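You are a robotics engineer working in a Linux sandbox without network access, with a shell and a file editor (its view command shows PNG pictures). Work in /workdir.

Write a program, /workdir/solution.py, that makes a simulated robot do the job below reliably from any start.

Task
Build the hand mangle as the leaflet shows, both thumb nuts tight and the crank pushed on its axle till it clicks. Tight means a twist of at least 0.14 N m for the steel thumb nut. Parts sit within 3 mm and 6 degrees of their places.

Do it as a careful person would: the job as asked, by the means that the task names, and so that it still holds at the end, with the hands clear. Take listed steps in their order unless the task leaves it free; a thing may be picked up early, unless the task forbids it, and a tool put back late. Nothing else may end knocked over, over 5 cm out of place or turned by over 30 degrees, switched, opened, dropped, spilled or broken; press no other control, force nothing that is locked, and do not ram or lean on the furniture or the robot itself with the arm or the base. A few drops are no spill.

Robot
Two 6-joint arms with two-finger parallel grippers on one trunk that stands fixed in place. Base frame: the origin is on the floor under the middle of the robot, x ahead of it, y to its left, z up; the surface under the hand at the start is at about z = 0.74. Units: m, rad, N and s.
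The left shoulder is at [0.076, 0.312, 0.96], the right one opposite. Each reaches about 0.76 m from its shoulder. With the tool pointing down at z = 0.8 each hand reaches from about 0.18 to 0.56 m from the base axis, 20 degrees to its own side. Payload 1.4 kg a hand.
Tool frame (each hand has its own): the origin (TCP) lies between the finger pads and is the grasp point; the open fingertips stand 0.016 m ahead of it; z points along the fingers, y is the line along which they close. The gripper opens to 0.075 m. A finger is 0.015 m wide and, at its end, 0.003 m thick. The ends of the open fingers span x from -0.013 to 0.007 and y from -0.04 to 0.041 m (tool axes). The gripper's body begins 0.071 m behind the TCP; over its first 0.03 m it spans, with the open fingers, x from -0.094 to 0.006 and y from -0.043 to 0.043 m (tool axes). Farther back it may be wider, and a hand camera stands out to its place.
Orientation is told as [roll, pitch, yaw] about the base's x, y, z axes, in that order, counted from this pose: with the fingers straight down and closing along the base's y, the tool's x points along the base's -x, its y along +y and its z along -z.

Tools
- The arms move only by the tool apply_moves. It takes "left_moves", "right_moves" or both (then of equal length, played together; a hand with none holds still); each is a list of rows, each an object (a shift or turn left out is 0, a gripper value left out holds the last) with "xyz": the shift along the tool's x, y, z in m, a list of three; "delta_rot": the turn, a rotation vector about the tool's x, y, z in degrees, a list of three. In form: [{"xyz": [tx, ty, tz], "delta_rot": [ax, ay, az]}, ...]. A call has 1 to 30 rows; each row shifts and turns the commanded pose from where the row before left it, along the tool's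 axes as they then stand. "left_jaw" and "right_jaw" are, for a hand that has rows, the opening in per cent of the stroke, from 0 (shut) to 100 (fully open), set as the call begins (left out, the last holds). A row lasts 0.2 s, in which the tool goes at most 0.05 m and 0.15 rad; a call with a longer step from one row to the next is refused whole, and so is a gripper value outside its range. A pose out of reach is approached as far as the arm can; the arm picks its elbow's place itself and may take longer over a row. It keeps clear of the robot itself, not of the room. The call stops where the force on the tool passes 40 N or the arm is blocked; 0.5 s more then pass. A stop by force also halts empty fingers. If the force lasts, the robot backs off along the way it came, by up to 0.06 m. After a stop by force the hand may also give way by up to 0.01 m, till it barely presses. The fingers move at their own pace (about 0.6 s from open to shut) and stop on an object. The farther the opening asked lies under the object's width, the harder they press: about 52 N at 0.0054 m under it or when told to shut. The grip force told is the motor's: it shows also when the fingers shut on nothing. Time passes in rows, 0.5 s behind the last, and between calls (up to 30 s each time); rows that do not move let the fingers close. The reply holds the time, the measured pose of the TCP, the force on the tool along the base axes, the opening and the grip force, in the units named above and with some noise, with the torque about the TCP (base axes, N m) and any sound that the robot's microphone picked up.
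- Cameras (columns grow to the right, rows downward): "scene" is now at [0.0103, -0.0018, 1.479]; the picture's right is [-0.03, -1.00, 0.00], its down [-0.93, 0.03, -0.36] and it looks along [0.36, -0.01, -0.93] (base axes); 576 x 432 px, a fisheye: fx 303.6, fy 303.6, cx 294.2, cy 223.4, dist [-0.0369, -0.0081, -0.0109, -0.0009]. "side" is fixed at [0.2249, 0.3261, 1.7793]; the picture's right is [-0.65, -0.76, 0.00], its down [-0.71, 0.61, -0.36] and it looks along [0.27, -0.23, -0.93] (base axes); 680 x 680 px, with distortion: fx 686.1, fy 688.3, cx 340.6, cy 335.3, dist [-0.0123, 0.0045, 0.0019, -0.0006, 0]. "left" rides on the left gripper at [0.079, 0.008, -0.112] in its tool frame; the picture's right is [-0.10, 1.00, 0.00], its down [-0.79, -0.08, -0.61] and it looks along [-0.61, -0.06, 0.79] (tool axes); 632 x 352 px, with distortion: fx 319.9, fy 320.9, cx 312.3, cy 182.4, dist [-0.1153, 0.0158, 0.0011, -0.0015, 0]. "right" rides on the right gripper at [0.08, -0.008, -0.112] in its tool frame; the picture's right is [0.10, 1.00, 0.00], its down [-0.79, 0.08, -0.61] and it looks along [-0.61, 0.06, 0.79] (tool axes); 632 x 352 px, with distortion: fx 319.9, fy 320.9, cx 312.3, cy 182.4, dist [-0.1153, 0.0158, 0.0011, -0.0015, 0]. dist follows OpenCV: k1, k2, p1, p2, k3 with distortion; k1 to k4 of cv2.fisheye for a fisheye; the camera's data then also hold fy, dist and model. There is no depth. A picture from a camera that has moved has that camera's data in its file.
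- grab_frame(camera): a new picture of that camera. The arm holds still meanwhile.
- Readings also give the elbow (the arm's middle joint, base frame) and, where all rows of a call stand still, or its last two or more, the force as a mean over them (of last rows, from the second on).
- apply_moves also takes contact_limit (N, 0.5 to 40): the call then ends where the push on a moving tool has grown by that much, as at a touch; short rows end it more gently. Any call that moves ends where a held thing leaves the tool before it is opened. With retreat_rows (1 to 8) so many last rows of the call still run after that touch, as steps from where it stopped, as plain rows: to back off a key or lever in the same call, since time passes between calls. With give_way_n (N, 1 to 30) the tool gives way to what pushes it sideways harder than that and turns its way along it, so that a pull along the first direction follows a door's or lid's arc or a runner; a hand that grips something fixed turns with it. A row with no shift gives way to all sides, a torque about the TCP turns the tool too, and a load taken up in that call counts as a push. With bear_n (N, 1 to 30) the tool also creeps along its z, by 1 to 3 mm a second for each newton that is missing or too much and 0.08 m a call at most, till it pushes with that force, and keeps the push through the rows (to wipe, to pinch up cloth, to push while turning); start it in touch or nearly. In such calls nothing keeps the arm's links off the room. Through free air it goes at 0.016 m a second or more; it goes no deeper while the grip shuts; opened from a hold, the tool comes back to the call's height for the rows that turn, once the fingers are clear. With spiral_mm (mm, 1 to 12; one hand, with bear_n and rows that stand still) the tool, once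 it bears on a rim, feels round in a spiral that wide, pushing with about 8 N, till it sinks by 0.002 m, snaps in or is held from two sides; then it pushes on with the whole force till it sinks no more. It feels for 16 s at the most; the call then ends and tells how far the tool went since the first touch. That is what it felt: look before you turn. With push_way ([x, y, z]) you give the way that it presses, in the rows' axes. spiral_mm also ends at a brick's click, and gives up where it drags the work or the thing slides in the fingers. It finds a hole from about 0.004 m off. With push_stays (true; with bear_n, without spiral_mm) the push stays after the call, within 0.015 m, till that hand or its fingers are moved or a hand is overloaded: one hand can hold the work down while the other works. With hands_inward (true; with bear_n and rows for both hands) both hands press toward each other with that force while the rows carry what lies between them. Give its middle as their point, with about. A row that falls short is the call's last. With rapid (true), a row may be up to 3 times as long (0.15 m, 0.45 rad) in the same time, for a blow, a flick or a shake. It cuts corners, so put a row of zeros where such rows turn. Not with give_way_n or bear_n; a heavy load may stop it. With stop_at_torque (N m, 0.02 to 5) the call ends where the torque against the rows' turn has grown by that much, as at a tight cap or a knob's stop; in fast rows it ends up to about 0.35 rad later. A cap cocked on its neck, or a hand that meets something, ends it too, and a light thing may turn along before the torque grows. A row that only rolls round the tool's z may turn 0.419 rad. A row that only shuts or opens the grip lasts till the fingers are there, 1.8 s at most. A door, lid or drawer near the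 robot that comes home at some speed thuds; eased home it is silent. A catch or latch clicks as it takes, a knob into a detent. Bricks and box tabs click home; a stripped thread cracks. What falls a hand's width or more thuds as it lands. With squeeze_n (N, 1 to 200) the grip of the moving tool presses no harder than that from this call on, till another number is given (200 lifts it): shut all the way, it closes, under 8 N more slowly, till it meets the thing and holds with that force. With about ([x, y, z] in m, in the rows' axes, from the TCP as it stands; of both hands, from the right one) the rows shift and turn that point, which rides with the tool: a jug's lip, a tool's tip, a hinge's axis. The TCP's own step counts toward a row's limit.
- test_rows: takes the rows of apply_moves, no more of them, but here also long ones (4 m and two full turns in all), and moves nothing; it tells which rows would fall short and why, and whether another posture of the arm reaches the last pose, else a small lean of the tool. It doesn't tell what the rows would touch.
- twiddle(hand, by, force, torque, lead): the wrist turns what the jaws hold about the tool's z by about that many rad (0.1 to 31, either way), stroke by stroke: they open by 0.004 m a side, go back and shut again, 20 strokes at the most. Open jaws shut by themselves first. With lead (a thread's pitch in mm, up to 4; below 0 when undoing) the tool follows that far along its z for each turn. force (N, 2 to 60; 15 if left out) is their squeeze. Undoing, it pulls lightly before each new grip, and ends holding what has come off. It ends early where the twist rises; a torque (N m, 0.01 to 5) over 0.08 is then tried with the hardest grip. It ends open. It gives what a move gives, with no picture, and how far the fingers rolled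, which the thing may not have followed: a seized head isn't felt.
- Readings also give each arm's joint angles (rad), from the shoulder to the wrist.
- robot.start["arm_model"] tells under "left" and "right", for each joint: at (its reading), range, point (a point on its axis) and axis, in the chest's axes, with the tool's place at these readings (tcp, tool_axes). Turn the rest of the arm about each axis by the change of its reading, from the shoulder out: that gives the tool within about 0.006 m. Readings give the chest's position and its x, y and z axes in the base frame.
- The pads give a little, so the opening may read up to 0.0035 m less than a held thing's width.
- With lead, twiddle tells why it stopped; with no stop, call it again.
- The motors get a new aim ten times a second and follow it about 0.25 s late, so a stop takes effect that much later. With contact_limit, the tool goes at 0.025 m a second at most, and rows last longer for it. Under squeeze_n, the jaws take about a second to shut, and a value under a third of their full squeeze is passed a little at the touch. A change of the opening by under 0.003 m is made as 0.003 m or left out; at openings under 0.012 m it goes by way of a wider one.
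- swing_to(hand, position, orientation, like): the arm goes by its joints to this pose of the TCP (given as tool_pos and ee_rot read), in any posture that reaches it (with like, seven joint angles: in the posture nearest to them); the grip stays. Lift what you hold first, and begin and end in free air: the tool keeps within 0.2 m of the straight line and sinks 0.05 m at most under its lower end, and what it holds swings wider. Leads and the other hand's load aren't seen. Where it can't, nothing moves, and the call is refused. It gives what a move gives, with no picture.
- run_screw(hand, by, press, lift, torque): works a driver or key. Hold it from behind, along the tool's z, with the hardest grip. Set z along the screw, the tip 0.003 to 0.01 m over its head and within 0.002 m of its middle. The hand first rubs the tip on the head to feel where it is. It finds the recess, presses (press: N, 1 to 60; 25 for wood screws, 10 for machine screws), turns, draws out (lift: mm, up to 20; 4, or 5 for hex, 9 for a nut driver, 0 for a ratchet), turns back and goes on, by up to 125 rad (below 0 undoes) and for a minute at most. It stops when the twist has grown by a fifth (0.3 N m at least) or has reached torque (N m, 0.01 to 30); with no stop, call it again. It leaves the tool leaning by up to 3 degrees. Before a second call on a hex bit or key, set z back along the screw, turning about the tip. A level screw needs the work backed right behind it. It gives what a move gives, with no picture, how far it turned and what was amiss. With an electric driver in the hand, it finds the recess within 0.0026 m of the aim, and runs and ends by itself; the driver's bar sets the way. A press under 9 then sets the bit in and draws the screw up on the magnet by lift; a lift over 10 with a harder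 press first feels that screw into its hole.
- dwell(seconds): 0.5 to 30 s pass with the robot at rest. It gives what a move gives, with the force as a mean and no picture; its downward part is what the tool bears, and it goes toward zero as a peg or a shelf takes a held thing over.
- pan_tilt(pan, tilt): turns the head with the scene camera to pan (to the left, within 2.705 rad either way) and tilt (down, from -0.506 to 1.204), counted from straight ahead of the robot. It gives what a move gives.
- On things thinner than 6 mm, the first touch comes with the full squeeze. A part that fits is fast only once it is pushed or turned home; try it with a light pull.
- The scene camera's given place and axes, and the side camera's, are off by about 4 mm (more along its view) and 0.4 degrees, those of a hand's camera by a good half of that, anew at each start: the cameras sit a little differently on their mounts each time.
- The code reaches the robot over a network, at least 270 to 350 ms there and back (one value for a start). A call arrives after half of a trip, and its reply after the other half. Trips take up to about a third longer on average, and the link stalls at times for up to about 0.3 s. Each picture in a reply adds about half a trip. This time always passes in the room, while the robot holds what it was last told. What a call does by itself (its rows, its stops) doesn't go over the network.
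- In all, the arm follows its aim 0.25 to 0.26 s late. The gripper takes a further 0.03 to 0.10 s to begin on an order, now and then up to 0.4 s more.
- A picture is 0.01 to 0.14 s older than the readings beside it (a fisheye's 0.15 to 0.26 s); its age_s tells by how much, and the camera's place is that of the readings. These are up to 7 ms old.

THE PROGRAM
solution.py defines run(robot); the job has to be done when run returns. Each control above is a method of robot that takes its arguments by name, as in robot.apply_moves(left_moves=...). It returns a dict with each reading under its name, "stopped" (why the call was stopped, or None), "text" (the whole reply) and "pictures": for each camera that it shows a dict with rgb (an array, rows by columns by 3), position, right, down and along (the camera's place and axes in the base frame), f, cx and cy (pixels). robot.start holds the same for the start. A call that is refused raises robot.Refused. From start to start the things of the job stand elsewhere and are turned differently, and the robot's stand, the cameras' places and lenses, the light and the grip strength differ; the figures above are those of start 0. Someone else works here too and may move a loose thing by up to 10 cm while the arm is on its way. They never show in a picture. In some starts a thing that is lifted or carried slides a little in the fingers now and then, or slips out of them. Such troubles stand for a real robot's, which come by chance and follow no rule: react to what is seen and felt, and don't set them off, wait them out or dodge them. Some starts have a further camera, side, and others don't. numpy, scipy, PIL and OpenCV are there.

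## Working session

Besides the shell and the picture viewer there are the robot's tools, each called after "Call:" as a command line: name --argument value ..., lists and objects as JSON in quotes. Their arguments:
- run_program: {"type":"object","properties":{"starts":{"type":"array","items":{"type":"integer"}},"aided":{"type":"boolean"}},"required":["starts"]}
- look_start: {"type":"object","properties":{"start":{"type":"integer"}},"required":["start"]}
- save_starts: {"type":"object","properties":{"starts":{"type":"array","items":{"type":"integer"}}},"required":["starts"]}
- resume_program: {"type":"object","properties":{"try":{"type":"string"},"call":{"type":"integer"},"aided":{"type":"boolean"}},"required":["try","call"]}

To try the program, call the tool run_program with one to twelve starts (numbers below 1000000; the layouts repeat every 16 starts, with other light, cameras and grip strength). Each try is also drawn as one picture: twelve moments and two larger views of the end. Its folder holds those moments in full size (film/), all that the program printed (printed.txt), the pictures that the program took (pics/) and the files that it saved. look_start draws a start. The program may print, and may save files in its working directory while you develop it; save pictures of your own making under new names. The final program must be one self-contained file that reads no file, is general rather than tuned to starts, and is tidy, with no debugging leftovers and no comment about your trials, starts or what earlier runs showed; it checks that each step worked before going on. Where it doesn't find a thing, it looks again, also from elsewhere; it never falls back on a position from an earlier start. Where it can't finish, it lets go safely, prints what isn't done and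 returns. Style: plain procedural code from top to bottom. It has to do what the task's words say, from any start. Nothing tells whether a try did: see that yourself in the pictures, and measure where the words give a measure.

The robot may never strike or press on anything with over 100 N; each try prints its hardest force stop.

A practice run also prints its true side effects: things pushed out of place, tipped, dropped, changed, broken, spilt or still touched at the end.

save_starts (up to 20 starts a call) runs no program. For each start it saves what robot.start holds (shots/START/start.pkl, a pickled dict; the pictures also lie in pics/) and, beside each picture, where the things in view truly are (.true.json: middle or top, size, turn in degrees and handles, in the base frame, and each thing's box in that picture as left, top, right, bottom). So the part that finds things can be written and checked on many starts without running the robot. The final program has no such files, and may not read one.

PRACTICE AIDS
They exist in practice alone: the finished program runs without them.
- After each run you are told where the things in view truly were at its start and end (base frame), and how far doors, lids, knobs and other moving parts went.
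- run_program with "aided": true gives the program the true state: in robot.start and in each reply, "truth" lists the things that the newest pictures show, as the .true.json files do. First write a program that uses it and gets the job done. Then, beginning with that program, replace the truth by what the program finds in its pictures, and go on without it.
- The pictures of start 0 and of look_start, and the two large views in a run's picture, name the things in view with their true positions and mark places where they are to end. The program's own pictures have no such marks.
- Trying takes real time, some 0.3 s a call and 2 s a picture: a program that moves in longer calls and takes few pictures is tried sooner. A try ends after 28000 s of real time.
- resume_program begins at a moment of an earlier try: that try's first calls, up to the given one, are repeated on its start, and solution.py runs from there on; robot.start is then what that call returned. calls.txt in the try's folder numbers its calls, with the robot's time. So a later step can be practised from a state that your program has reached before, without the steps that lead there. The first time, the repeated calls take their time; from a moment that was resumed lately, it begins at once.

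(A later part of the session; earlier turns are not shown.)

```bash
cd /workdir; cat dev/v_core.py; cat dev/pparts.py; cat dev/fixed.py
```

```text
import numpy as np, cv2
from scipy.spatial import ConvexHull
from scipy.spatial.transform import Rotation as Rot
MM=1e-3;GAMMA=2.2
def pose(R=np.eye(3),p=(0,0,0)):
    T=np.eye(4);T[:3,:3]=R;T[:3,3]=p;return T
def inv(T): return pose(T[:3,:3].T,-T[:3,:3].T@T[:3,3])
def move(T,P): return P@T[:3,:3].T+T[:3,3]
def twist(x): return pose(Rot.from_rotvec(x[3:]).as_matrix(),x[:3])
def untwist(T): return np.r_[T[:3,3],Rot.from_matrix(T[:3,:3]).as_rotvec()]
def unit(v): return v/np.maximum(np.linalg.norm(v,axis=-1,keepdims=True),1e-12)

def hull(points,colour,name='',rough=0.):
    V=np.array(points,float)*MM;H=ConvexHull(V)
    planes,face=np.unique(H.equations.round(7)+0.,axis=0,return_inverse=True)
    edges=[]
    for i,tri in enumerate(H.simplices):
        for k,j in enumerate(H.neighbors[i]):
            if i<j and planes[face[i],:3]@planes[face[j],:3]<0.9999:
                a,b=np.delete(tri,k);edges.append((V[a],V[b],face[i],face[j]))
    return dict(V=V[H.vertices],planes=planes,edges=edges,colour=colour,name=name,tris=V[H.simplices],tri_n=H.equations[:,:3],rough=rough)
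def box(x,y,z,colour,name='',rough=0.):
    return hull([(a,b,c) for a in x for b in y for c in z],colour,name,rough)
def circle(r,h,at=(0,0),axis=2,n=28):
    a=np.arange(n)*2*np.pi/n
    return np.roll(np.c_[at[0]+r*np.cos(a),at[1]+r*np.sin(a),np.full(n,h)],axis+1,axis=1)
def rod(profile,colour,at=(0,0),axis=2,name='',rough=0.):
    return hull(np.vstack([circle(r,h,at,axis) for r,h in profile]),colour,name,rough)
def depth_in(piece,P): return (P@piece['planes'][:,:3].T+piece['planes'][:,3]).max(-1)
def gap(pieces,P): return np.min([depth_in(c,P) for c in pieces],axis=0)
def model(pieces,rings=(),step=2.):
    rows=[]
    for k,c in enumerate(pieces):
        for a,b,i,j in c['edges']:
            L=np.linalg.norm(b-a);n=max(1,int(round(min(L/MM/step,6+L/MM/step/2))))
            for t in (np.arange(n)+.5)/n: rows.append(np.r_[a+t*(b-a),(b-a)/L,c['planes'][i,:3],c['planes'][j,:3],k,i,j,c['rough']])
    E=np.array(rows);P,D,A,B=E[:,0:3],E[:,3:6],E[:,6:9],E[:,9:12]
    out,side=unit(A+B),unit(A-B)
    smooth=(A*B).sum(1)>0.93
    e=2e-4
    solid=np.array([gap(pieces,P+e*d)<0 for d in (out,side,-side)])
    keep=~solid[0]&(solid[1]==solid[2])|solid[0]&~(solid[1]&solid[2])&False
    keep=~solid[0]&~solid[1]&~solid[2]|solid[0]&(solid[1]!=solid[2])
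    hollow=solid[0]
    E=np.c_[E,smooth,hollow][keep]
    for k,(r,h,at,axis,sign) in enumerate(rings):
        C=circle(r,h,at,axis,16)*MM;n=np.eye(3)[axis]*sign;rad=unit(C-C.mean(0))
        E=np.vstack([E,np.c_[C,np.cross(n,rad),np.tile(n,(16,1)),-rad,np.full(16,-1-k),np.zeros((16,4)),np.full(16,2)]])
    V=np.vstack([c['V'] for c in pieces]);mid=(V.min(0)+V.max(0))/2
    return dict(pieces=pieces,E=E,V=V,mid=mid,radius=np.linalg.norm(V-mid,axis=1).max())

def project(pic,P):
    """camera frame -> pixels"""
    z=np.maximum(P[...,2],1e-3);x,y=P[...,0]/z,P[...,1]/z;r2=x*x+y*y;d=pic['dist']
    if pic['model']=='fisheye':
        r=np.sqrt(r2)+1e-9;t=np.arctan(r);t2=t*t
        s=t*(1+t2*(d[0]+t2*(d[1]+t2*(d[2]+t2*d[3]))))/r;u,v=x*s,y*s
    else:
        r2=np.minimum(r2,2.5);s=1+r2*(d[0]+r2*(d[1]+r2*d[4]))
        u=x*s+2*d[2]*x*y+d[3]*(r2+2*x*x);v=y*s+d[2]*(r2+2*y*y)+2*d[3]*x*y
    return np.stack([pic['f']*u+pic['cx'],pic['fy']*v+pic['cy']],-1)
def hidden(eye,P,things):
    """which points P are hidden from the eye by (model,pose) things"""
    out=np.zeros(len(P),bool)
    for m,T in things:
        Ti=inv(T);o=move(Ti,eye);D=move(Ti,P)-o
        L=np.linalg.norm(D,axis=1);U=D/L[:,None]
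        for c in m['pieces']:
            mid=c['V'].mean(0);r=np.linalg.norm(c['V']-mid,axis=1).max();w=mid-o
            near=np.flatnonzero(~out&(w@w-(U@w)**2<r*r))
            if not len(near): continue
            n=c['planes'][:,:3];h=n@o+c['planes'][:,3]+8e-5;s=U[near]@n.T
            t=-h/np.where(np.abs(s)<1e-9,1e-9,s)
            t0=np.where(s<0,t,0).max(1);t1=np.minimum(np.where(s>=0,t,9).min(1),L[near])
            out[near[t0<t1]]=True
    return out
def seen_edges(pic,Tc,m,T,others):
    E=m['E'];eye=move(inv(T),Tc[:3,3]);w=unit(eye-E[:,:3])
    a,b=(w*E[:,6:9]).sum(1),(w*E[:,9:12]).sum(1)
    ok=np.where(E[:,16]>0,a*b<0,np.maximum(a,b)>0.)
    ok=np.where(E[:,17]==2,a>.2,np.where(E[:,17]==1,(E[:,16]==0),ok))
    # the far edge of a face seen at a glancing angle runs into its near edge
    ok&=~((E[:,17]==0)&(E[:,16]==0)&(np.minimum(a,b)>0)&(np.minimum(a,b)<.08))
    i=np.flatnonzero(ok);C=move(inv(Tc)@T,E[i,:3]);uv=project(pic,C);h,wd=pic['rgb'].shape[:2]
    i=i[(C[:,2]>.02)&(uv[:,0]>3)&(uv[:,0]<wd-4)&(uv[:,1]>3)&(uv[:,1]<h-4)]
    i=i[~hidden(Tc[:3,3],move(T,E[i,:3]),[(m,T)]+list(others))]
    return i,(a*b<0)[i]
def sample(img,uv):
    s=uv.shape[:-1];f=uv.reshape(-1,2).astype(np.float32);n=len(f);pad=-n%1000
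    f=np.vstack([f,np.zeros((pad,2),np.float32)]).reshape(-1,1000,2)
    return cv2.remap(img,f,None,cv2.INTER_LINEAR,borderMode=cv2.BORDER_REPLICATE).reshape(n+pad,-1)[:n].reshape(*s,-1)
def find_edges(pic,uv,nrm,reach):
    s=np.arange(-reach-1.5,reach+1.6,.5);tan=nrm[:,::-1]*[1,-1]
    G=uv[:,None,None]+s[None,:,None,None]*nrm[:,None,None]+np.array([-1.5,-.5,.5,1.5])[None,None,:,None]*tan[:,None,None]
    I=sample(pic['img'],G).mean(2)
    g=np.linalg.norm(I[:,3:]-I[:,:-3],axis=2);mean=(I[:,3:]+I[:,:-3]).mean(2)/2+20;s=(s[3:]+s[:-3])/2
    peak=(g[:,1:-1]>=g[:,:-2])&(g[:,1:-1]>g[:,2:])
    sc=np.where(peak,np.sqrt(g/np.sqrt(mean))[:,1:-1]*np.exp(-(s[1:-1]/reach)**2),0);k=sc.argmax(1)+1;r=np.arange(len(uv))
    strength=g[r,k]/np.sqrt(mean[r,k])*(sc.max(1)>0)
    lin=(I+8)**GAMMA;g=np.linalg.norm(lin[:,3:]-lin[:,:-3],axis=2)
    near=(k[:,None]+[-1,0,1]).clip(1,len(s)-2);k=near[r,g[r[:,None],near].argmax(1)]
    a,b,c=g[r,k-1],g[r,k],g[r,k+1]
    global POL;L=I.mean(2);POL=(L[r,(k+5).clip(0,L.shape[1]-1)]-L[r,(k-2).clip(0)])/(L[r,(k+5).clip(0,L.shape[1]-1)]+L[r,(k-2).clip(0)]+1)
    return s[k]+(.25*(a-c)/np.minimum(a-2*b+c,-1e-6)).clip(-.5,.5),strength
def edge_terms(pic,Tc,m,T,idx,reach):
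    M=inv(Tc)@T;P=m['E'][idx,:3];C=move(M,P);uv=project(pic,C)
    Jp=np.stack([project(pic,C+1e-5*M[:3,k])-uv for k in range(3)],2)/1e-5
    t=np.einsum('nij,nj->ni',Jp,m['E'][idx,3:6]);nrm=unit(t)[:,::-1]*[1,-1]
    g=np.einsum('ni,nij->nj',nrm,Jp)
    d,strength=find_edges(pic,uv,nrm,reach)
    w=np.clip((strength-.35)/1.5,0,1)*np.clip(np.linalg.norm(t,axis=1)/np.linalg.norm(g,axis=1)*1.5,0,1)
    return np.c_[g,np.cross(P,g)],d,w,uv,nrm
def prep(pic):
    pic['img']=pic['rgb'].astype(np.float32)
    u,s,vt=np.linalg.svd(np.array([pic['right'],pic['down'],pic['along']],float).T)
    pic['read']=pose(u@vt,pic['position']);return pic
def draw(pic,Tc,things,z=2,flip=True,box=None):
    im=cv2.resize(pic['rgb'][:,:,::-1].copy(),None,fx=z,fy=z,interpolation=cv2.INTER_CUBIC)
    for k,(m,T) in enumerate(things):
        i,_=seen_edges(pic,Tc,m,T,things[:k]+things[k+1:])
        for u in project(pic,move(inv(Tc)@T,m['E'][i,:3])):
            cv2.circle(im,tuple(int(round(x)) for x in ((u+.5)*z-.5)*16),12,(255,255,0),-1,cv2.LINE_AA,4)
    if flip: im=im[::-1,::-1]
    if box: im=im[int(box[1]*z):int(box[3]*z),int(box[0]*z):int(box[2]*z)]
    return im.copy()
def edge_maps(pic):
    if 'maps' not in pic:
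        I=cv2.GaussianBlur(pic['img'],(0,0),.8);gx,gy=cv2.Sobel(I,-1,1,0)/5.3,cv2.Sobel(I,-1,0,1)/5.3
        xx,xy,yy=(gx*gx).sum(2),(gx*gy).sum(2),(gy*gy).sum(2)
        mag=np.clip((np.sqrt((xx+yy)/(I.mean(2)+20))-.3)/1.2,0,1);ang=.5*np.arctan2(2*xy,xx-yy)
        pic['maps']=np.stack([mag*np.cos(ang-k*np.pi/8)**8 for k in range(8)]).astype(np.float32)
    return pic['maps']
def view_terms(pic,Tc,things,fixed,reach,idx=None):
    """edge residuals of all things against a turn/shift of the camera (camera frame)"""
    if idx is None: idx=[seen_edges(pic,Tc,m,T,things[:k]+things[k+1:]+fixed)[0] for k,(m,T) in enumerate(things)]
    out=[]
    for (m,T),i in zip(things,idx):
        if not len(i): continue
        J,d,w,uv,n=edge_terms(pic,Tc,m,T,i,reach);M=inv(Tc)@T;g=J[:,:3]@M[:3,:3].T
        out.append((-np.c_[g,np.cross(move(M,m['E'][i,:3]),g)],d,w/(1+m['E'][i,15]),uv,n))
    return [np.concatenate(a) for a in zip(*out)],idx
def fit_camera(pic,Tc,things,fixed,prior,sig,reaches=(8,8,5,5,3,3,2,2)):
    W=np.diag(1/np.array(sig)**2);idx=None
    for k,reach in enumerate(reaches):
        (J,d,w,uv,n),idx=view_terms(pic,Tc,things,fixed,reach,idx if k%2 else None)
        x=np.zeros(6);e=untwist(inv(prior)@Tc)
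        for _ in range(4):
            ww=w/(1+((d-J@x)/(reach/4))**2)**2/(reach/2)**2;H=J.T@(J*ww[:,None])+W
            x=np.linalg.solve(H,J.T@(ww*d)-W@e)
        Tc=Tc@twist(x)
    r=d-J@x
    return Tc,H,float(((w>.15)*np.exp(-(r/.8)**2)).mean())
def find_camera(pic,Tc,things,fixed,span=44):
    (J,d,w,uv,n),idx=view_terms(pic,Tc,things,fixed,2)
    s=slice(None,None,max(1,len(uv)//500));J,uv,n=J[s],uv[s],n[s]
    C=np.vstack([move(inv(Tc)@T,m['E'][i,:3]) for (m,T),i in zip(things,idx)])[s]
    M=np.stack([cv2.GaussianBlur(cv2.dilate(a,np.ones((5,5))),(0,0),1.5) for a in edge_maps(pic)]);M-=M.mean(0)*.7
    k=np.round(np.arctan2(n[:,1],n[:,0])/np.pi*8).astype(int)%8
    a=np.arange(-span,span+1,3)/pic['f'];G=np.array([(x,y,z) for x in a for y in a for z in np.arange(-.09,.1,.03)])
    sc=[]
    for R in np.array_split(Rot.from_rotvec(G).as_matrix(),12):
        q=project(pic,C@R).round().astype(int);h,wd=M.shape[1:]
        sc.append((M[k,q[...,1].clip(0,h-1),q[...,0].clip(0,wd-1)]*((q>=0)&(q<[wd,h])).all(2)).mean(1))
    sc=np.concatenate(sc);best=[]
    for _ in range(4):
        g=G[sc.argmax()];sc[np.abs((G-g)*[1,1,.3]).max(1)<.025]=-9
        T0=Tc@twist(np.r_[0,0,0,g]);best.append(fit_camera(pic,T0,things,fixed,Tc,[.015]*3+[.1]*3))
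    return max(best,key=lambda b:b[2])
# parametrised models for fitting
from types import SimpleNamespace as NS
def slab(x,y,z,b,colour,name='',rough=0.):
    return hull([(x[i]+(1-2*i)*b*(k!=0),y[j]+(1-2*j)*b*(k!=1),z[l]+(1-2*l)*b*(k!=2)) for i in (0,1) for j in (0,1) for l in (0,1) for k in range(3)],colour,name,rough)
def g_board(p):
    P=[box((p.x0,p.x1),(p.y0,p.y1),(-11,0),'board')]
    for x in (-25,50):
        for s in (1,-1): P.append(box((x+s*p.fj0,x+s*p.fj1),(205-p.fjl,205+p.fjl),(0,p.fjh),'wood'))
    for y in (287,351):
        for s in (1,-1):
            for e in (1,-1): P.append(box((-70+e*p.rj0,-70+e*p.rj1),(y+s*p.rjy0,y+s*p.rjy1),(0,p.rjh),'wood'))
    for s in (1,-1):
        P.append(box((p.bjx+s*p.bj0,p.bjx+s*p.bj1),(p.bjy-p.bjl,p.bjy+p.bjl),(0,p.bjh),'wood'))
        P.append(box((p.bjx-p.bkl,p.bjx+p.bkl),(p.bjy+s*p.bk0,p.bjy+s*p.bk1),(0,p.bjh),'wood'))
        P.append(box((-5-p.ajl,-5+p.ajl),(-245+s*p.aj0,-245+s*p.aj1),(0,p.ajh),'wood'))
    return P,[]
def g_base(p):
    P=[box((p.x0,p.x1),(-p.hy,p.hy),(0,p.h),'wood',rough=3)];h=p.h
    for y in (-p.sy-p.ro,-p.sy+p.ro,p.sy-p.ro,p.sy+p.ro): P.append(hull([(x,y+a,h+z) for x in(-p.rl,p.rl) for a,z in((-p.rw,0),(p.rw,0),(-p.rw,p.rh),(p.rw,p.rh),(0,p.rt))],'green'))
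    for s in (1,-1): P.append(box((s*p.p0,s*p.p1),(-p.pl,p.pl),(h,h+p.ph),'wood'))
    for s in (1,-1):
        P.append(box((p.kx+s*p.ki,p.kx+s*p.ko),(-p.kl,p.kl),(h,h+p.kh),'wood'))
        P.append(box((p.kx-p.ki,p.kx+p.ki),(s*p.km,s*p.kl),(h,h+p.kh),'wood'))
        P.append(rod([(p.sr,h),(p.sr,p.st-1),(p.sr-1,p.st)],'steel',(p.sx*s,p.sy*s)))
    return P,[]
def g_frame(p):
    return [box((-p.w,-p.s),(-p.t,p.t),(0,p.h),'green'),box((p.s,p.w),(-p.t,p.t),(0,p.h),'green'),box((-p.s,p.s),(-p.t,p.t),(0,p.f),'green')],[(p.r,p.h,(p.hx,0),2,1),(p.r,0,(p.hx,0),2,-1)]
def g_roller(p,c):
    return [rod([(p.r,-p.l),(p.r,p.l)],c,axis=1),rod([(p.a,p.l),(p.a,p.e1-1.5),(p.a-1.5,p.e1)],'steel',axis=1),rod([(p.a,-p.l),(p.a,-p.e0+1.5),(p.a-1.5,-p.e0)],'steel',axis=1)],[]
def g_bar(p): return [box((-p.w,p.w),(-p.l,p.l),(0,p.h),'wood')],[(p.r,p.h,(p.hx*s,p.hy*s),2,1) for s in(1,-1)]
def g_lower(p):
    P=[]
    for s in (1,-1):
        P.append(hull([(s*x,y,z) for y in (-p.yo,p.yo) for x,z in ((0,0),(p.c-p.ct,0),(p.c,p.ch),(p.c,p.h),(p.v,p.h),(0,p.vz))],'brass'))
        for e in (1,-1): P.append(hull([(s*x,e*y,z) for x in (p.c-p.ct,p.w) for y,z in ((p.yo,0),(p.yi+p.ft,0),(p.yi,p.fh),(p.yi,p.h-p.tc),(p.yi+p.td,p.h),(p.yo,p.h)) if x>p.c or z==0]+[(s*p.c,e*y,z) for y,z in ((p.yi,p.fh),(p.yo,p.fh),(p.yi,p.h-p.tc),(p.yi+p.td,p.h),(p.yo,p.h))],'brass'))
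    return P,[]
def g_upper(p):
    P=[rod([(p.pr,p.ht),(p.pr,p.ph-p.pc),(p.pr-p.pd,p.ph)],'black')]
    for s in (1,-1):
        P.append(hull([(s*x,y,z) for y in (-p.yi,p.yi) for x,z in ((0,p.vz),(p.v,0),(p.c,0),(p.c,p.ht-p.cc),(p.c-p.cd,p.ht),(0,p.ht))],'black'))
        for e in (1,-1): P.append(hull([(s*x,e*y,z) for y in (p.yi,p.yo) for x,z in ((0,p.vz),(p.v,0),(p.w,0),(p.w,p.h-p.tc),(0,p.h-p.tc))]+[(s*x,e*y,p.h) for y in (p.yi+p.td,p.yo) for x in (0,p.w)]+[(s*x,e*p.yo,p.h-p.tc) for x in (0,p.w)],'black'))
    return P,[]
def g_buffer(p): return [rod([(p.r0,0),(p.r,p.z),(p.r,p.h-p.z),(p.r0,p.h)],'red')],[(p.b,p.h,(0,0),2,1),(p.b,0,(0,0),2,-1)]
def g_nut(p): return [rod([(p.c,0),(p.c,p.z)],'steel'),rod([(p.r,p.z),(p.r,p.h)],'steel')],[(p.b,p.h,(0,0),2,1),(p.b,0,(0,0),2,-1)]
def g_pan(p):
    P=[box((-p.w+p.t,p.w-p.t),(-p.l+p.t,p.l-p.t),(0,p.b),'steel')]
    for s in (1,-1): P+=[box((s*(p.w-p.t),s*p.w),(-p.l,p.l),(0,p.h),'steel'),box((-p.w+p.t,p.w-p.t),(s*(p.l-p.t),s*p.l),(0,p.h),'steel')]
    return P,[]
def g_apron(p): return [box((-p.t,p.t),(-p.m,p.m),(0,p.z),'wood'),box((p.x0,p.x1),(-p.l,p.l),(p.z,p.h),'wood',rough=1)],[]
def g_crank(p): # bore along y, mouth at y=0, outward is -y, arm along -z
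    return [rod([(p.r,0),(p.r,-p.l)],'red',axis=1),box((-p.w,p.w),(-p.a1,-p.a0),(-p.e,-p.s),'red',rough=1),rod([(p.hr,-p.a1),(p.hr,-p.he+2),(p.hr-2,-p.he)],'wood',(-p.hz,0),axis=1)],[(p.b,0,(0,0),1,1)]
def g_finger(p,s):
    a=[(x,s*y,p.z1) for x in (p.xb1,p.xf) for y in (0,p.t1)]
    return [hull([(x,s*y,p.z0) for x in (p.xb0,p.xf) for y in (0,p.t0)]+a,'hand'),hull(a+[(x,s*y,z) for x,z in ((p.xb2,p.z2),(p.xf,p.z2),(p.xb2,-62),(p.xf,-62)) for y in (p.i2,p.t2)],'hand')],[]
GEN=dict(board=g_board,base=g_base,frame=g_frame,cream=lambda p:g_roller(p,'cream'),blue=lambda p:g_roller(p,'blue'),bar=g_bar,lower=g_lower,upper=g_upper,buffer=g_buffer,nut=g_nut,pan=g_pan,apron=g_apron,crank=g_crank,fA=lambda p:g_finger(p,1),fB=lambda p:g_finger(p,-1))
FING=dict(z0=16,z1=-12,z2=-53,xf=7,xb0=-4,xb1=-26,xb2=-75,t0=1.6,t1=6,t2=23,i2=2.7)
PAR=dict(board=dict(x0=-251,x1=97,y0=-379,y1=371,fj0=9,fj1=15,fjl=24,fjh=10,rj0=50,rj1=65,rjy0=14,rjy1=20,rjh=7,bjx=-15,bjy=4,bj0=61,bj1=67,bjl=30,bjh=6,bkl=30,bk0=131,bk1=137,ajl=35,aj0=6,aj1=12,ajh=10),
 base=dict(x0=-75,x1=45,hy=130,h=20,sy=98,sx=18,ro=11,rl=24,rw=2,rh=3,rt=5,p0=29.5,p1=32.5,pl=50,ph=3,kx=-56,ki=6.5,ko=11.5,kl=57,km=52,kh=12,sr=3,st=157),
 frame=dict(w=28,s=8,t=8,h=94,f=22,r=3.7,hx=18),cream=dict(r=17,l=85,a=6,e0=115,e1=115),blue=dict(r=17,l=85,a=6,e0=138,e1=115),
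 bar=dict(w=27,l=112,h=14,r=4,hx=18,hy=98),lower=dict(yo=13,yi=9,c=7.5,ct=1.5,ch=4,h=19,v=7,vz=12,w=13,ft=1.5,fh=4,tc=2,td=1),
 upper=dict(pr=3.5,ht=19,ph=28,pc=2.5,pd=1.5,yi=9,yo=13,vz=5,v=6,c=7.5,cc=2,cd=1,w=13,h=19,tc=2,td=1.5),
 buffer=dict(r0=9,r=10,z=5,h=16,b=4.5),nut=dict(c=6,z=6,r=12.3,h=17,b=3),pan=dict(w=28,l=81,t=1.5,b=1.5,h=18),apron=dict(t=5,m=50,z=48,x0=-20,x1=20,l=75,h=56),
 crank=dict(r=12,l=24,w=10,a0=14,a1=22,e=72,s=9,hr=12,he=60,hz=60,b=7.5),fA=dict(FING),fB=dict(FING))
BODY=model([box((-94,8),(-48,48),(-101,-64),'hand')],step=50)
def build(k,par): return model(*GEN[k](NS(**par)),step=3 if k in('board','base','cream','blue','bar','pan','apron','fA','fB') else 1.5)
def start0():
    K=pose(p=[.6,.06,.751]);a=rz(np.pi/2);Z=lambda x,y,d,z=.751:pose(rz(np.radians(d)),[x,y,z])
    cr=np.array([[0,-1,0],[0,0,1],[-1,0,0]],float)
    return dict(board=K,base=K@pose(p=[0,.004,0]),frame1=K@pose(a,[-.025,.205,0]),frame2=K@pose(a,[.05,.205,0]),cream=K@pose(a.T,[-.07,.351,.017]),blue=K@pose(a.T,[-.0695,.287,.017]),bar=K@pose(p=[-.195,0,.008]),
      lower1=Z(.524,.233,48),lower2=Z(.348,.11,-114),upper1=Z(.369,.231,-175),upper2=Z(.441,.283,85),buffer1=Z(.493,.109,0),buffer2=Z(.464,-.029,0),nut1=Z(.384,-.148,0),pan=Z(.595,-.265,90),apron=Z(.595,-.185,90),crank=pose(cr,[.428,-.14,.763]))
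FIX=dict(frame=dict(h=94),bar=dict(l=112),fA=dict(z0=16,z2=-53),fB=dict(z0=16,z2=-53),
 lower=dict(yo=13,yi=9,c=7,ct=1.5,ch=4,h=19,v=6.5,vz=12,w=13,ft=1.5,fh=4,tc=2,td=1),upper=dict(pr=3.9,ht=19,ph=28,pc=2.5,pd=1.5,yi=9,yo=13,vz=5,v=6,c=7,cc=2,cd=1,w=13,h=19,tc=2,td=1.5),
 pan=dict(t=1.5,b=1.5),base=dict(sr=3,rh=4,rt=6),nut=dict(c=6,z=6),cream=dict(a=6))
SKIP=('l_stud','l_stud2','r_nu3')
```

View /workdir/start0/pics/000_scene.png

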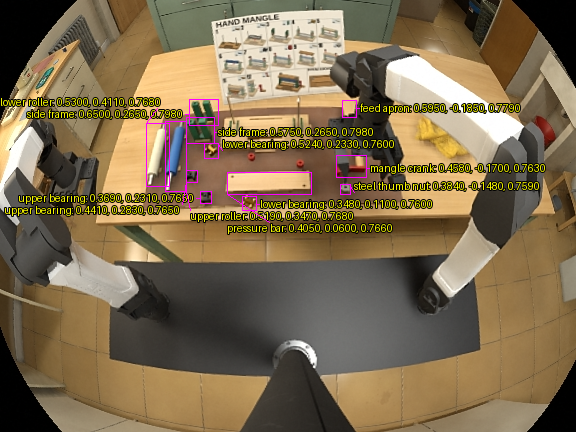

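```bash
cd /workdir; cat dev/show.py; cat dev/ov.py; cat dev/ba1.py; cat dev/ba0.py; cat dev/e3.py; cat dev/tools_truth.py; ls runs/004_start0 runs/004_start0/pics | head -100
```

```text
import pickle,numpy as np,cv2,sys
def load(run):
    import glob
    return pickle.load(open(glob.glob(f'/workdir/runs/{run}*/log.pkl')[0],'rb'))
def pic(r): return list(r['pictures'].values())[0]
def im(r,box=None,z=2.5):
    a=pic(r)['rgb'][::-1,::-1,::-1]
    if box: a=a[box[1]:box[3],box[0]:box[2]]
    return cv2.resize(a,None,fx=z,fy=z,interpolation=cv2.INTER_CUBIC)
def grid(ims,n,out='/workdir/v/a.png'):
    h=max(i.shape[0] for i in ims);w=max(i.shape[1] for i in ims)
    ims=[cv2.copyMakeBorder(i,0,h-i.shape[0],0,w-i.shape[1],cv2.BORDER_CONSTANT) for i in ims]
    while len(ims)%n: ims.append(np.zeros_like(ims[0]))
    cv2.imwrite(out,np.vstack([np.hstack(ims[i:i+n]) for i in range(0,len(ims),n)]))
exec(open('/workdir/dev/ba0.py').read().split("if __name__")[0])
C,TP,PAR,XC=pickle.load(open('/workdir/dev/ba.pkl','rb'))
M={k:build(k,PAR[k]) for k in GEN};D=dict(D);out=[]
z=float(sys.argv[2]);w,hh=eval(sys.argv[3])
for a in sys.argv[4:]:
    n,t=a.split(':');r=D[n];h='left' if n[0]=='l' else 'right';p=prep(r['pictures'][h]);t=t.split('@')
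    off=np.array(eval(t[1]))*MM if len(t)>1 else M[kind(t[0])]['mid']
    u=np.array([631,351])-project(p,move(inv(C[n])@TP[t[0]],off));u=np.clip(u-[w/2,hh/2],0,[632-w,352-hh]).astype(int)
    if 'g' in sys.argv[1]: p['rgb']=(255*(p['rgb']/255.)**.55).astype(np.uint8)
    th=[(M[kind(k)],T) for k,T in TP.items()]+hand_things(r,h,C[n],M,XC)
    out.append(draw(p,C[n],th,z,box=(u[0],u[1],u[0]+w,u[1]+hh)))
grid(out,int(sys.argv[1].rstrip('g')))
exec(open('/workdir/dev/ba0.py').read().split("if __name__")[0])
import scipy.linalg as sl
C,TP,PAR0,XC=pickle.load(open('/workdir/dev/ba.pkl','rb'))
for k in PAR:
    for a in PAR[k]:
        if a in PAR0.get(k,{}): PAR[k][a]=PAR0[k][a]
OVER=eval(sys.argv[2]) if len(sys.argv)>2 else {}
for k,v in OVER.items(): PAR[k].update(v)
exec(open('/workdir/dev/fixed.py').read())
for k,v in FIX.items(): PAR[k].update(v)
D=[(n,r) for n,r in D if n not in SKIP]
def dE(k,m):
    out={};E=m['E']
    for a in PAR[k]:
        if a in FIX.get(k,{}): continue
        q=dict(PAR[k]);q[a]+=.02;P,rings=GEN[k](NS(**q));d=np.zeros((len(E),3))
        for i,c in enumerate(P):
            s=np.flatnonzero(E[:,12]==i)
            if not len(s): continue
            A=np.array([e[0] for e in c['edges']]);B=np.array([e[1] for e in c['edges']]);U=B-A
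            w=E[s,None,:3]-A;t=((w*U).sum(2)/(U*U).sum(1)).clip(0,1);v=t[...,None]*U-w
            d[s]=v[np.arange(len(s)),(v*v).sum(2).argmin(1)]
        for i,(r,h,at,axis,sign) in enumerate(rings):
            s=E[:,12]==-1-i;d[s]=circle(r,h,at,axis,16)*MM-E[s,:3]
        d[np.linalg.norm(d,axis=1)>1e-4]=0
        out[a]=d/.02
    return out
beta={'left':0,'right':0};H0=None
for reach in eval(sys.argv[1]):
    M={k:build(k,PAR[k]) for k in GEN};DE={k:dE(k,M[k]) for k in GEN}
    ix={};n=0
    for key,sz in [(('c',a),6) for a,_ in D]+[(('t',a),6) for a in TP]+[(('x',h),6) for h in XC]+[(('b',h),1) for h in XC]+[(('p',k,a),1) for k in DE for a in DE[k]]:
        ix[key]=np.arange(n,n+sz);n+=sz
    blocks=[]
    for nm,r in D:
        h='left' if nm[0]=='l' else 'right';p=prep(r['pictures'][h]);Tc=C[nm]
        names=list(TP)+['fA','fB'];th=[(M[kind(k)],T) for k,T in TP.items()]+hand_things(r,h,Tc,M,XC)
        for j,k in enumerate(names):
            m,T=th[j];i,_=seen_edges(p,Tc,m,T,th[:j]+th[j+1:])
            if len(i)<3: continue
            J,d,w,uv,nr=edge_terms(p,Tc,m,T,i,reach);Mx=inv(Tc)@T;g=J[:,:3]@Mx[:3,:3].T
            Jc=-np.c_[g,np.cross(move(Mx,m['E'][i,:3]),g)];kk=kind(k)
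            Jp=np.array([(J[:,:3]*v[i]).sum(1) for v in DE[kk].values()]).reshape(-1,len(i)).T
            cols=[ix[('p',kk,a)] for a in DE[kk]]+[ix['b',h]];w=w/(1+m['E'][i,15])
            if k in('fA','fB'): blocks.append((np.concatenate([ix['x',h]]+cols),np.c_[Jc,Jp,POL],d-beta[h]*POL,w*(1 if 'jaw' in nm else .15),k))
            else: blocks.append((np.concatenate([ix['c',nm],ix['t',k]]+cols),np.c_[Jc,J,Jp,POL],d-beta[h]*POL,w,k))
        del p['img']
    W=np.zeros(n);e=np.zeros(n)
    for key,i in ix.items():
        if key[0]=='c': W[i]=1/np.array([.005]*3+[.02]*3)**2
        if key[0]=='x': W[i]=1/np.array([.002]*3+[.0005]*3)**2
        if key[0]=='b': W[i]=1
        if key[0]=='p': W[i]=1/.3**2
        if key[0]=='t':
            k=key[1];W[i]=1/np.array([.002,.002,1e-6,1e-5,1e-5,.05])**2
            if k=='board': W[i]=1e14
            if k=='frame1': W[i]=1e14
            if k in('buffer1','buffer2','nut1'): W[i[5]]=1e8
            if k in('cream','blue'): W[i[1]]=1e12
            if k=='base': W[i[0]]=1/.002**2
            if k=='crank': W[i]=1/np.array([.001]*3+[.02]*3)**2
    x=np.zeros(n)
    for it in range(4):
        H=np.diag(W);b=np.zeros(n);st={}
        for cols,J,d,w,k in blocks:
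            rr=d-J@x[cols];ww=w/(1+(rr/(reach/4))**2)**2/.5**2
            H[np.ix_(cols,cols)]+=J.T@(J*ww[:,None]);b[cols]+=J.T@(ww*d);st.setdefault(k,[]).append((w>.15)*np.exp(-(rr/.8)**2))
        x=np.linalg.solve(H,b)
    for key,i in ix.items():
        if key[0]=='c': C[key[1]]=C[key[1]]@twist(x[i])
        if key[0]=='t': TP[key[1]]=TP[key[1]]@twist(x[i])
        if key[0]=='x': XC[key[1]]=XC[key[1]]@twist(x[i])
        if key[0]=='b': beta[key[1]]+=x[i[0]]
        if key[0]=='p': PAR[key[1]][key[2]]+=x[i[0]]
    print(reach,round(np.concatenate([np.concatenate(v) for v in st.values()]).mean(),3),beta,flush=True)
sd=np.sqrt(np.diag(np.linalg.inv(H)))
for k in PAR: print(k,' '.join(f"{a}={v:.1f}"+('?' if a in DE[k] and sd[ix['p',k,a]][0]>.15 else '') for a,v in PAR[k].items()))
for k,T in TP.items(): print(k,(T[:3,3]-[.6,.06,.751])*1e3,np.degrees(untwist(T)[3:]),round(np.concatenate(st[k]).mean(),2),end=' | ')
print({h:untwist(X)*1e3 for h,X in XC.items()})
pickle.dump((C,TP,PAR,XC),open('/workdir/dev/ba.pkl','wb'))
import sys,time; sys.path.insert(0,'/workdir/dev')
from show import *
for f in ('kin','v_core','pparts'): exec(open(f'/workdir/dev/{f}.py').read())
np.set_printoptions(precision=1,suppress=True,linewidth=170)
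D=[(n,r) for n,r in load('004')[1:] if n[1]=='_']
kind=lambda n:n.rstrip('12')
M={k:build(k,PAR[k]) for k in GEN};TP=start0()
XC={'left':twist(np.array([78.71,7.88,-111.35,-496.27,-547.98,1600.47])/1e3),'right':twist(np.array([78.68,-7.8,-112.04,-532.73,-483.98,1414.67])/1e3)}
def hand_things(r,h,Tc,M,XC):
    T=Tc@inv(XC[h]);o=r[h+'_opening']/2
    return [(M['fA'],T@pose(p=[0,o,0])),(M['fB'],T@pose(p=[0,-o,0])),(BODY,T)]
if __name__=='__main__':
  C={}
  for n,r in D:
    h='left' if n[0]=='l' else 'right';p=prep(r['pictures'][h]);th=[(M[kind(k)],T) for k,T in TP.items()]
    T=p['read']
    for _ in range(2):
        T,H,q=find_camera(p,T,th,hand_things(r,h,T,M,XC),44 if _==0 else 9)
    C[n]=T;print(n,round(q,2),(T[:3,3]-p['read'][:3,3])*1e3,np.degrees(untwist(T@inv(p['read']))[3:]),end=' | ')
    p.pop('maps')
  pickle.dump((C,TP,PAR,XC),open('/workdir/dev/ba.pkl','wb'))
V=[('left','b1',[0.58,0.1,0.77],0.28,-20,40,0,14),
('left','b2',[0.58,0.08,0.77],0.28,-60,42,0,16),
('left','b3',[0.58,0.12,0.77],0.30,10,42,0,16),
('left','b4',[0.58,0.1,0.77],0.28,-40,45,-30,16),
('left','b5',[0.58,0.12,0.78],0.26,-10,50,40,14),
('left','b6',[0.55,0.06,0.78],0.2,-30,25,0,18),
('left','b7',[0.5,0.2,0.76],0.32,-30,62,0,14),
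('left','b8',[0.45,0.15,0.76],0.3,-80,55,0,14),
('left','stud',[0.618,0.16,0.895],0.11,-30,10,0,20),
('left','stud2',[0.618,0.16,0.895],0.11,-10,30,0,22),
('left','ub1',[0.369,0.231,0.765],0.125,-30,35,0,23),
('left','ub2',[0.369,0.231,0.765],0.125,-85,30,0,23),
('left','ub3',[0.441,0.283,0.765],0.145,-10,55,0,23),
('left','ub4',[0.441,0.283,0.765],0.125,-50,28,0,23),
('left','lb1',[0.348,0.11,0.76],0.125,-25,28,0,23),
('left','lb2',[0.348,0.11,0.76],0.145,-70,45,0,23),
('left','lb3',[0.348,0.11,0.76],0.125,-110,30,0,23),
('left','bu1',[0.493,0.109,0.759],0.14,-40,35,0,23),
('left','ro1',[0.40,0.35,0.768],0.125,-60,40,0,23),
('left','ro2',[0.40,0.35,0.768],0.125,20,25,0,23),
('left','ro3',[0.52,0.38,0.768],0.24,-75,50,0,15),
('left','home',[0.45,0.5,0.74],0.3,0,55),
('right','b1',[0.58,0.02,0.77],0.28,25,38,0,14),
('right','b2',[0.58,0.04,0.77],0.28,65,40,0,16),
('right','b3',[0.57,-0.03,0.77],0.30,0,40,0,16),
('right','b4',[0.56,0.02,0.77],0.28,45,42,30,16),
('right','b5',[0.56,-0.03,0.78],0.26,15,45,-40,14),
('right','b6',[0.55,0.04,0.78],0.2,40,25,0,18),
('right','b7',[0.48,-0.1,0.76],0.32,20,62,0,14),
('right','b8',[0.45,-0.05,0.76],0.3,80,55,0,14),
('right','ap1',[0.595,-0.22,0.77],0.24,0,45,0,18),
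('right','ap2',[0.595,-0.22,0.77],0.22,-50,38,0,20),
('right','ap3',[0.595,-0.22,0.77],0.22,55,38,0,20),
('right','cr1',[0.44,-0.15,0.763],0.125,0,28,0,23),
('right','cr2',[0.458,-0.17,0.763],0.14,-50,40,0,22),
('right','cr3',[0.458,-0.17,0.763],0.14,85,40,0,22),
('right','cr4',[0.458,-0.17,0.763],0.165,10,65,0,20),
('right','nu1',[0.384,-0.148,0.759],0.125,30,28,0,23),
('right','nu2',[0.464,-0.326,0.751],0.145,-20,32,0,23),
('right','nu3',[0.464,-0.326,0.751],0.15,-75,40,0,23),
('right','bar',[0.405,0.0,0.766],0.17,30,28,0,22),
('right','home',[0.45,-0.5,0.74],0.3,0,55)]
def run(robot):
    keep('start',robot.start)
    for h in SIDE: home(robot,h)
    for hand,name,*a in V:
        p,R=view_pose(hand,*a)
        q,m,rr=ik(hand,p,R)
        if m<0.03 or rr<0.005: print('skip',name); continue
        shoot(robot,hand[0]+'_'+name,via(robot,hand,p,R),[hand])
        if name=='home':
            for j in (60,30,0,100):
                shoot(robot,f'{hand[0]}_jaw{j}',play(robot,hand,[CMD[hand]]*4,**{hand+'_jaw':j}),[hand])
    p=np.array([0.42,0.12,1.0])
    for i,R in enumerate((ry(-0.5)@R_DOWN,rz(-1.57)@ry(-0.5)@R_DOWN,rz(-0.8)@ry(-0.5)@R_DOWN)):
        via(robot,'left',p,R)
        r=via(robot,'right',*view_pose('right',[0.37,0.12,1.07],0.33,85,0,0,12))
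        shoot(robot,f'hand{i}',r,['right','scene'])
import json,glob,pickle,numpy as np
def truth(s):
    out=[]
    for f in glob.glob(f'shots/{s}/pics/*.true.json'):
        for t in json.load(open(f))['things']:
            if not any(o['name']==t['name'] and o['centre']==t['centre'] for o in out): out.append(t)
    return sorted(out,key=lambda t:(t['name'],t['centre'][1]))
if __name__=='__main__':
  for s in range(16):
    d=pickle.load(open(f'shots/{s}/start.pkl','rb'))
    print('START',s,d['left_tool_pos'],d['right_tool_pos'],d['chest position'],d['head pan, tilt'],list(d['pictures']))
    print('  '+'; '.join(f"{t['name'].replace('steel thumb ','').replace('rubber ','').replace('mangle ','')} {t['centre']} y{t['yaw']:.0f}"+(f" t{t['tilt']}" if t['tilt'] else '') for t in truth(s)))
runs/004_start0:
calls.txt
film
film.png
log.pkl
pics
printed.txt
solution.py

runs/004_start0/pics:
000_left.json
000_left.png
000_right.json
000_right.png
000_scene.json
000_scene.png
000_side.json
000_side.png
005_left.json
005_left.png
007_left.json
007_left.png
011_left.json
011_left.png
013_left.json
013_left.png
016_left.json
016_left.png
019_left.json
019_left.png
021_left.json
021_left.png
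024_left.json
024_left.png
027_left.json
027_left.png
029_left.json
029_left.png
032_left.json
032_left.png
035_left.json
035_left.png
039_left.json
039_left.png
042_left.json
042_left.png
045_left.json
045_left.png
048_left.json
048_left.png
051_left.json
051_left.png
055_left.json
055_left.png
058_left.json
058_left.png
062_left.json
062_left.png
066_left.json
066_left.png
069_left.json
069_left.png
071_left.json
071_left.png
073_left.json
073_left.png
075_left.json
075_left.png
078_left.json
078_left.png
080_right.json
080_right.png
083_right.json
083_right.png
085_right.json
085_right.png
088_right.json
088_right.png
090_right.json
090_right.png
093_right.json
093_right.png
095_right.json
095_right.png
098_right.json
098_right.png
100_right.json
100_right.png
103_right.json
103_right.png
106_right.json
106_right.png
109_right.json
109_right.png
111_right.json
111_right.png
115_right.json
115_right.png
118_right.json
118_right.png
```

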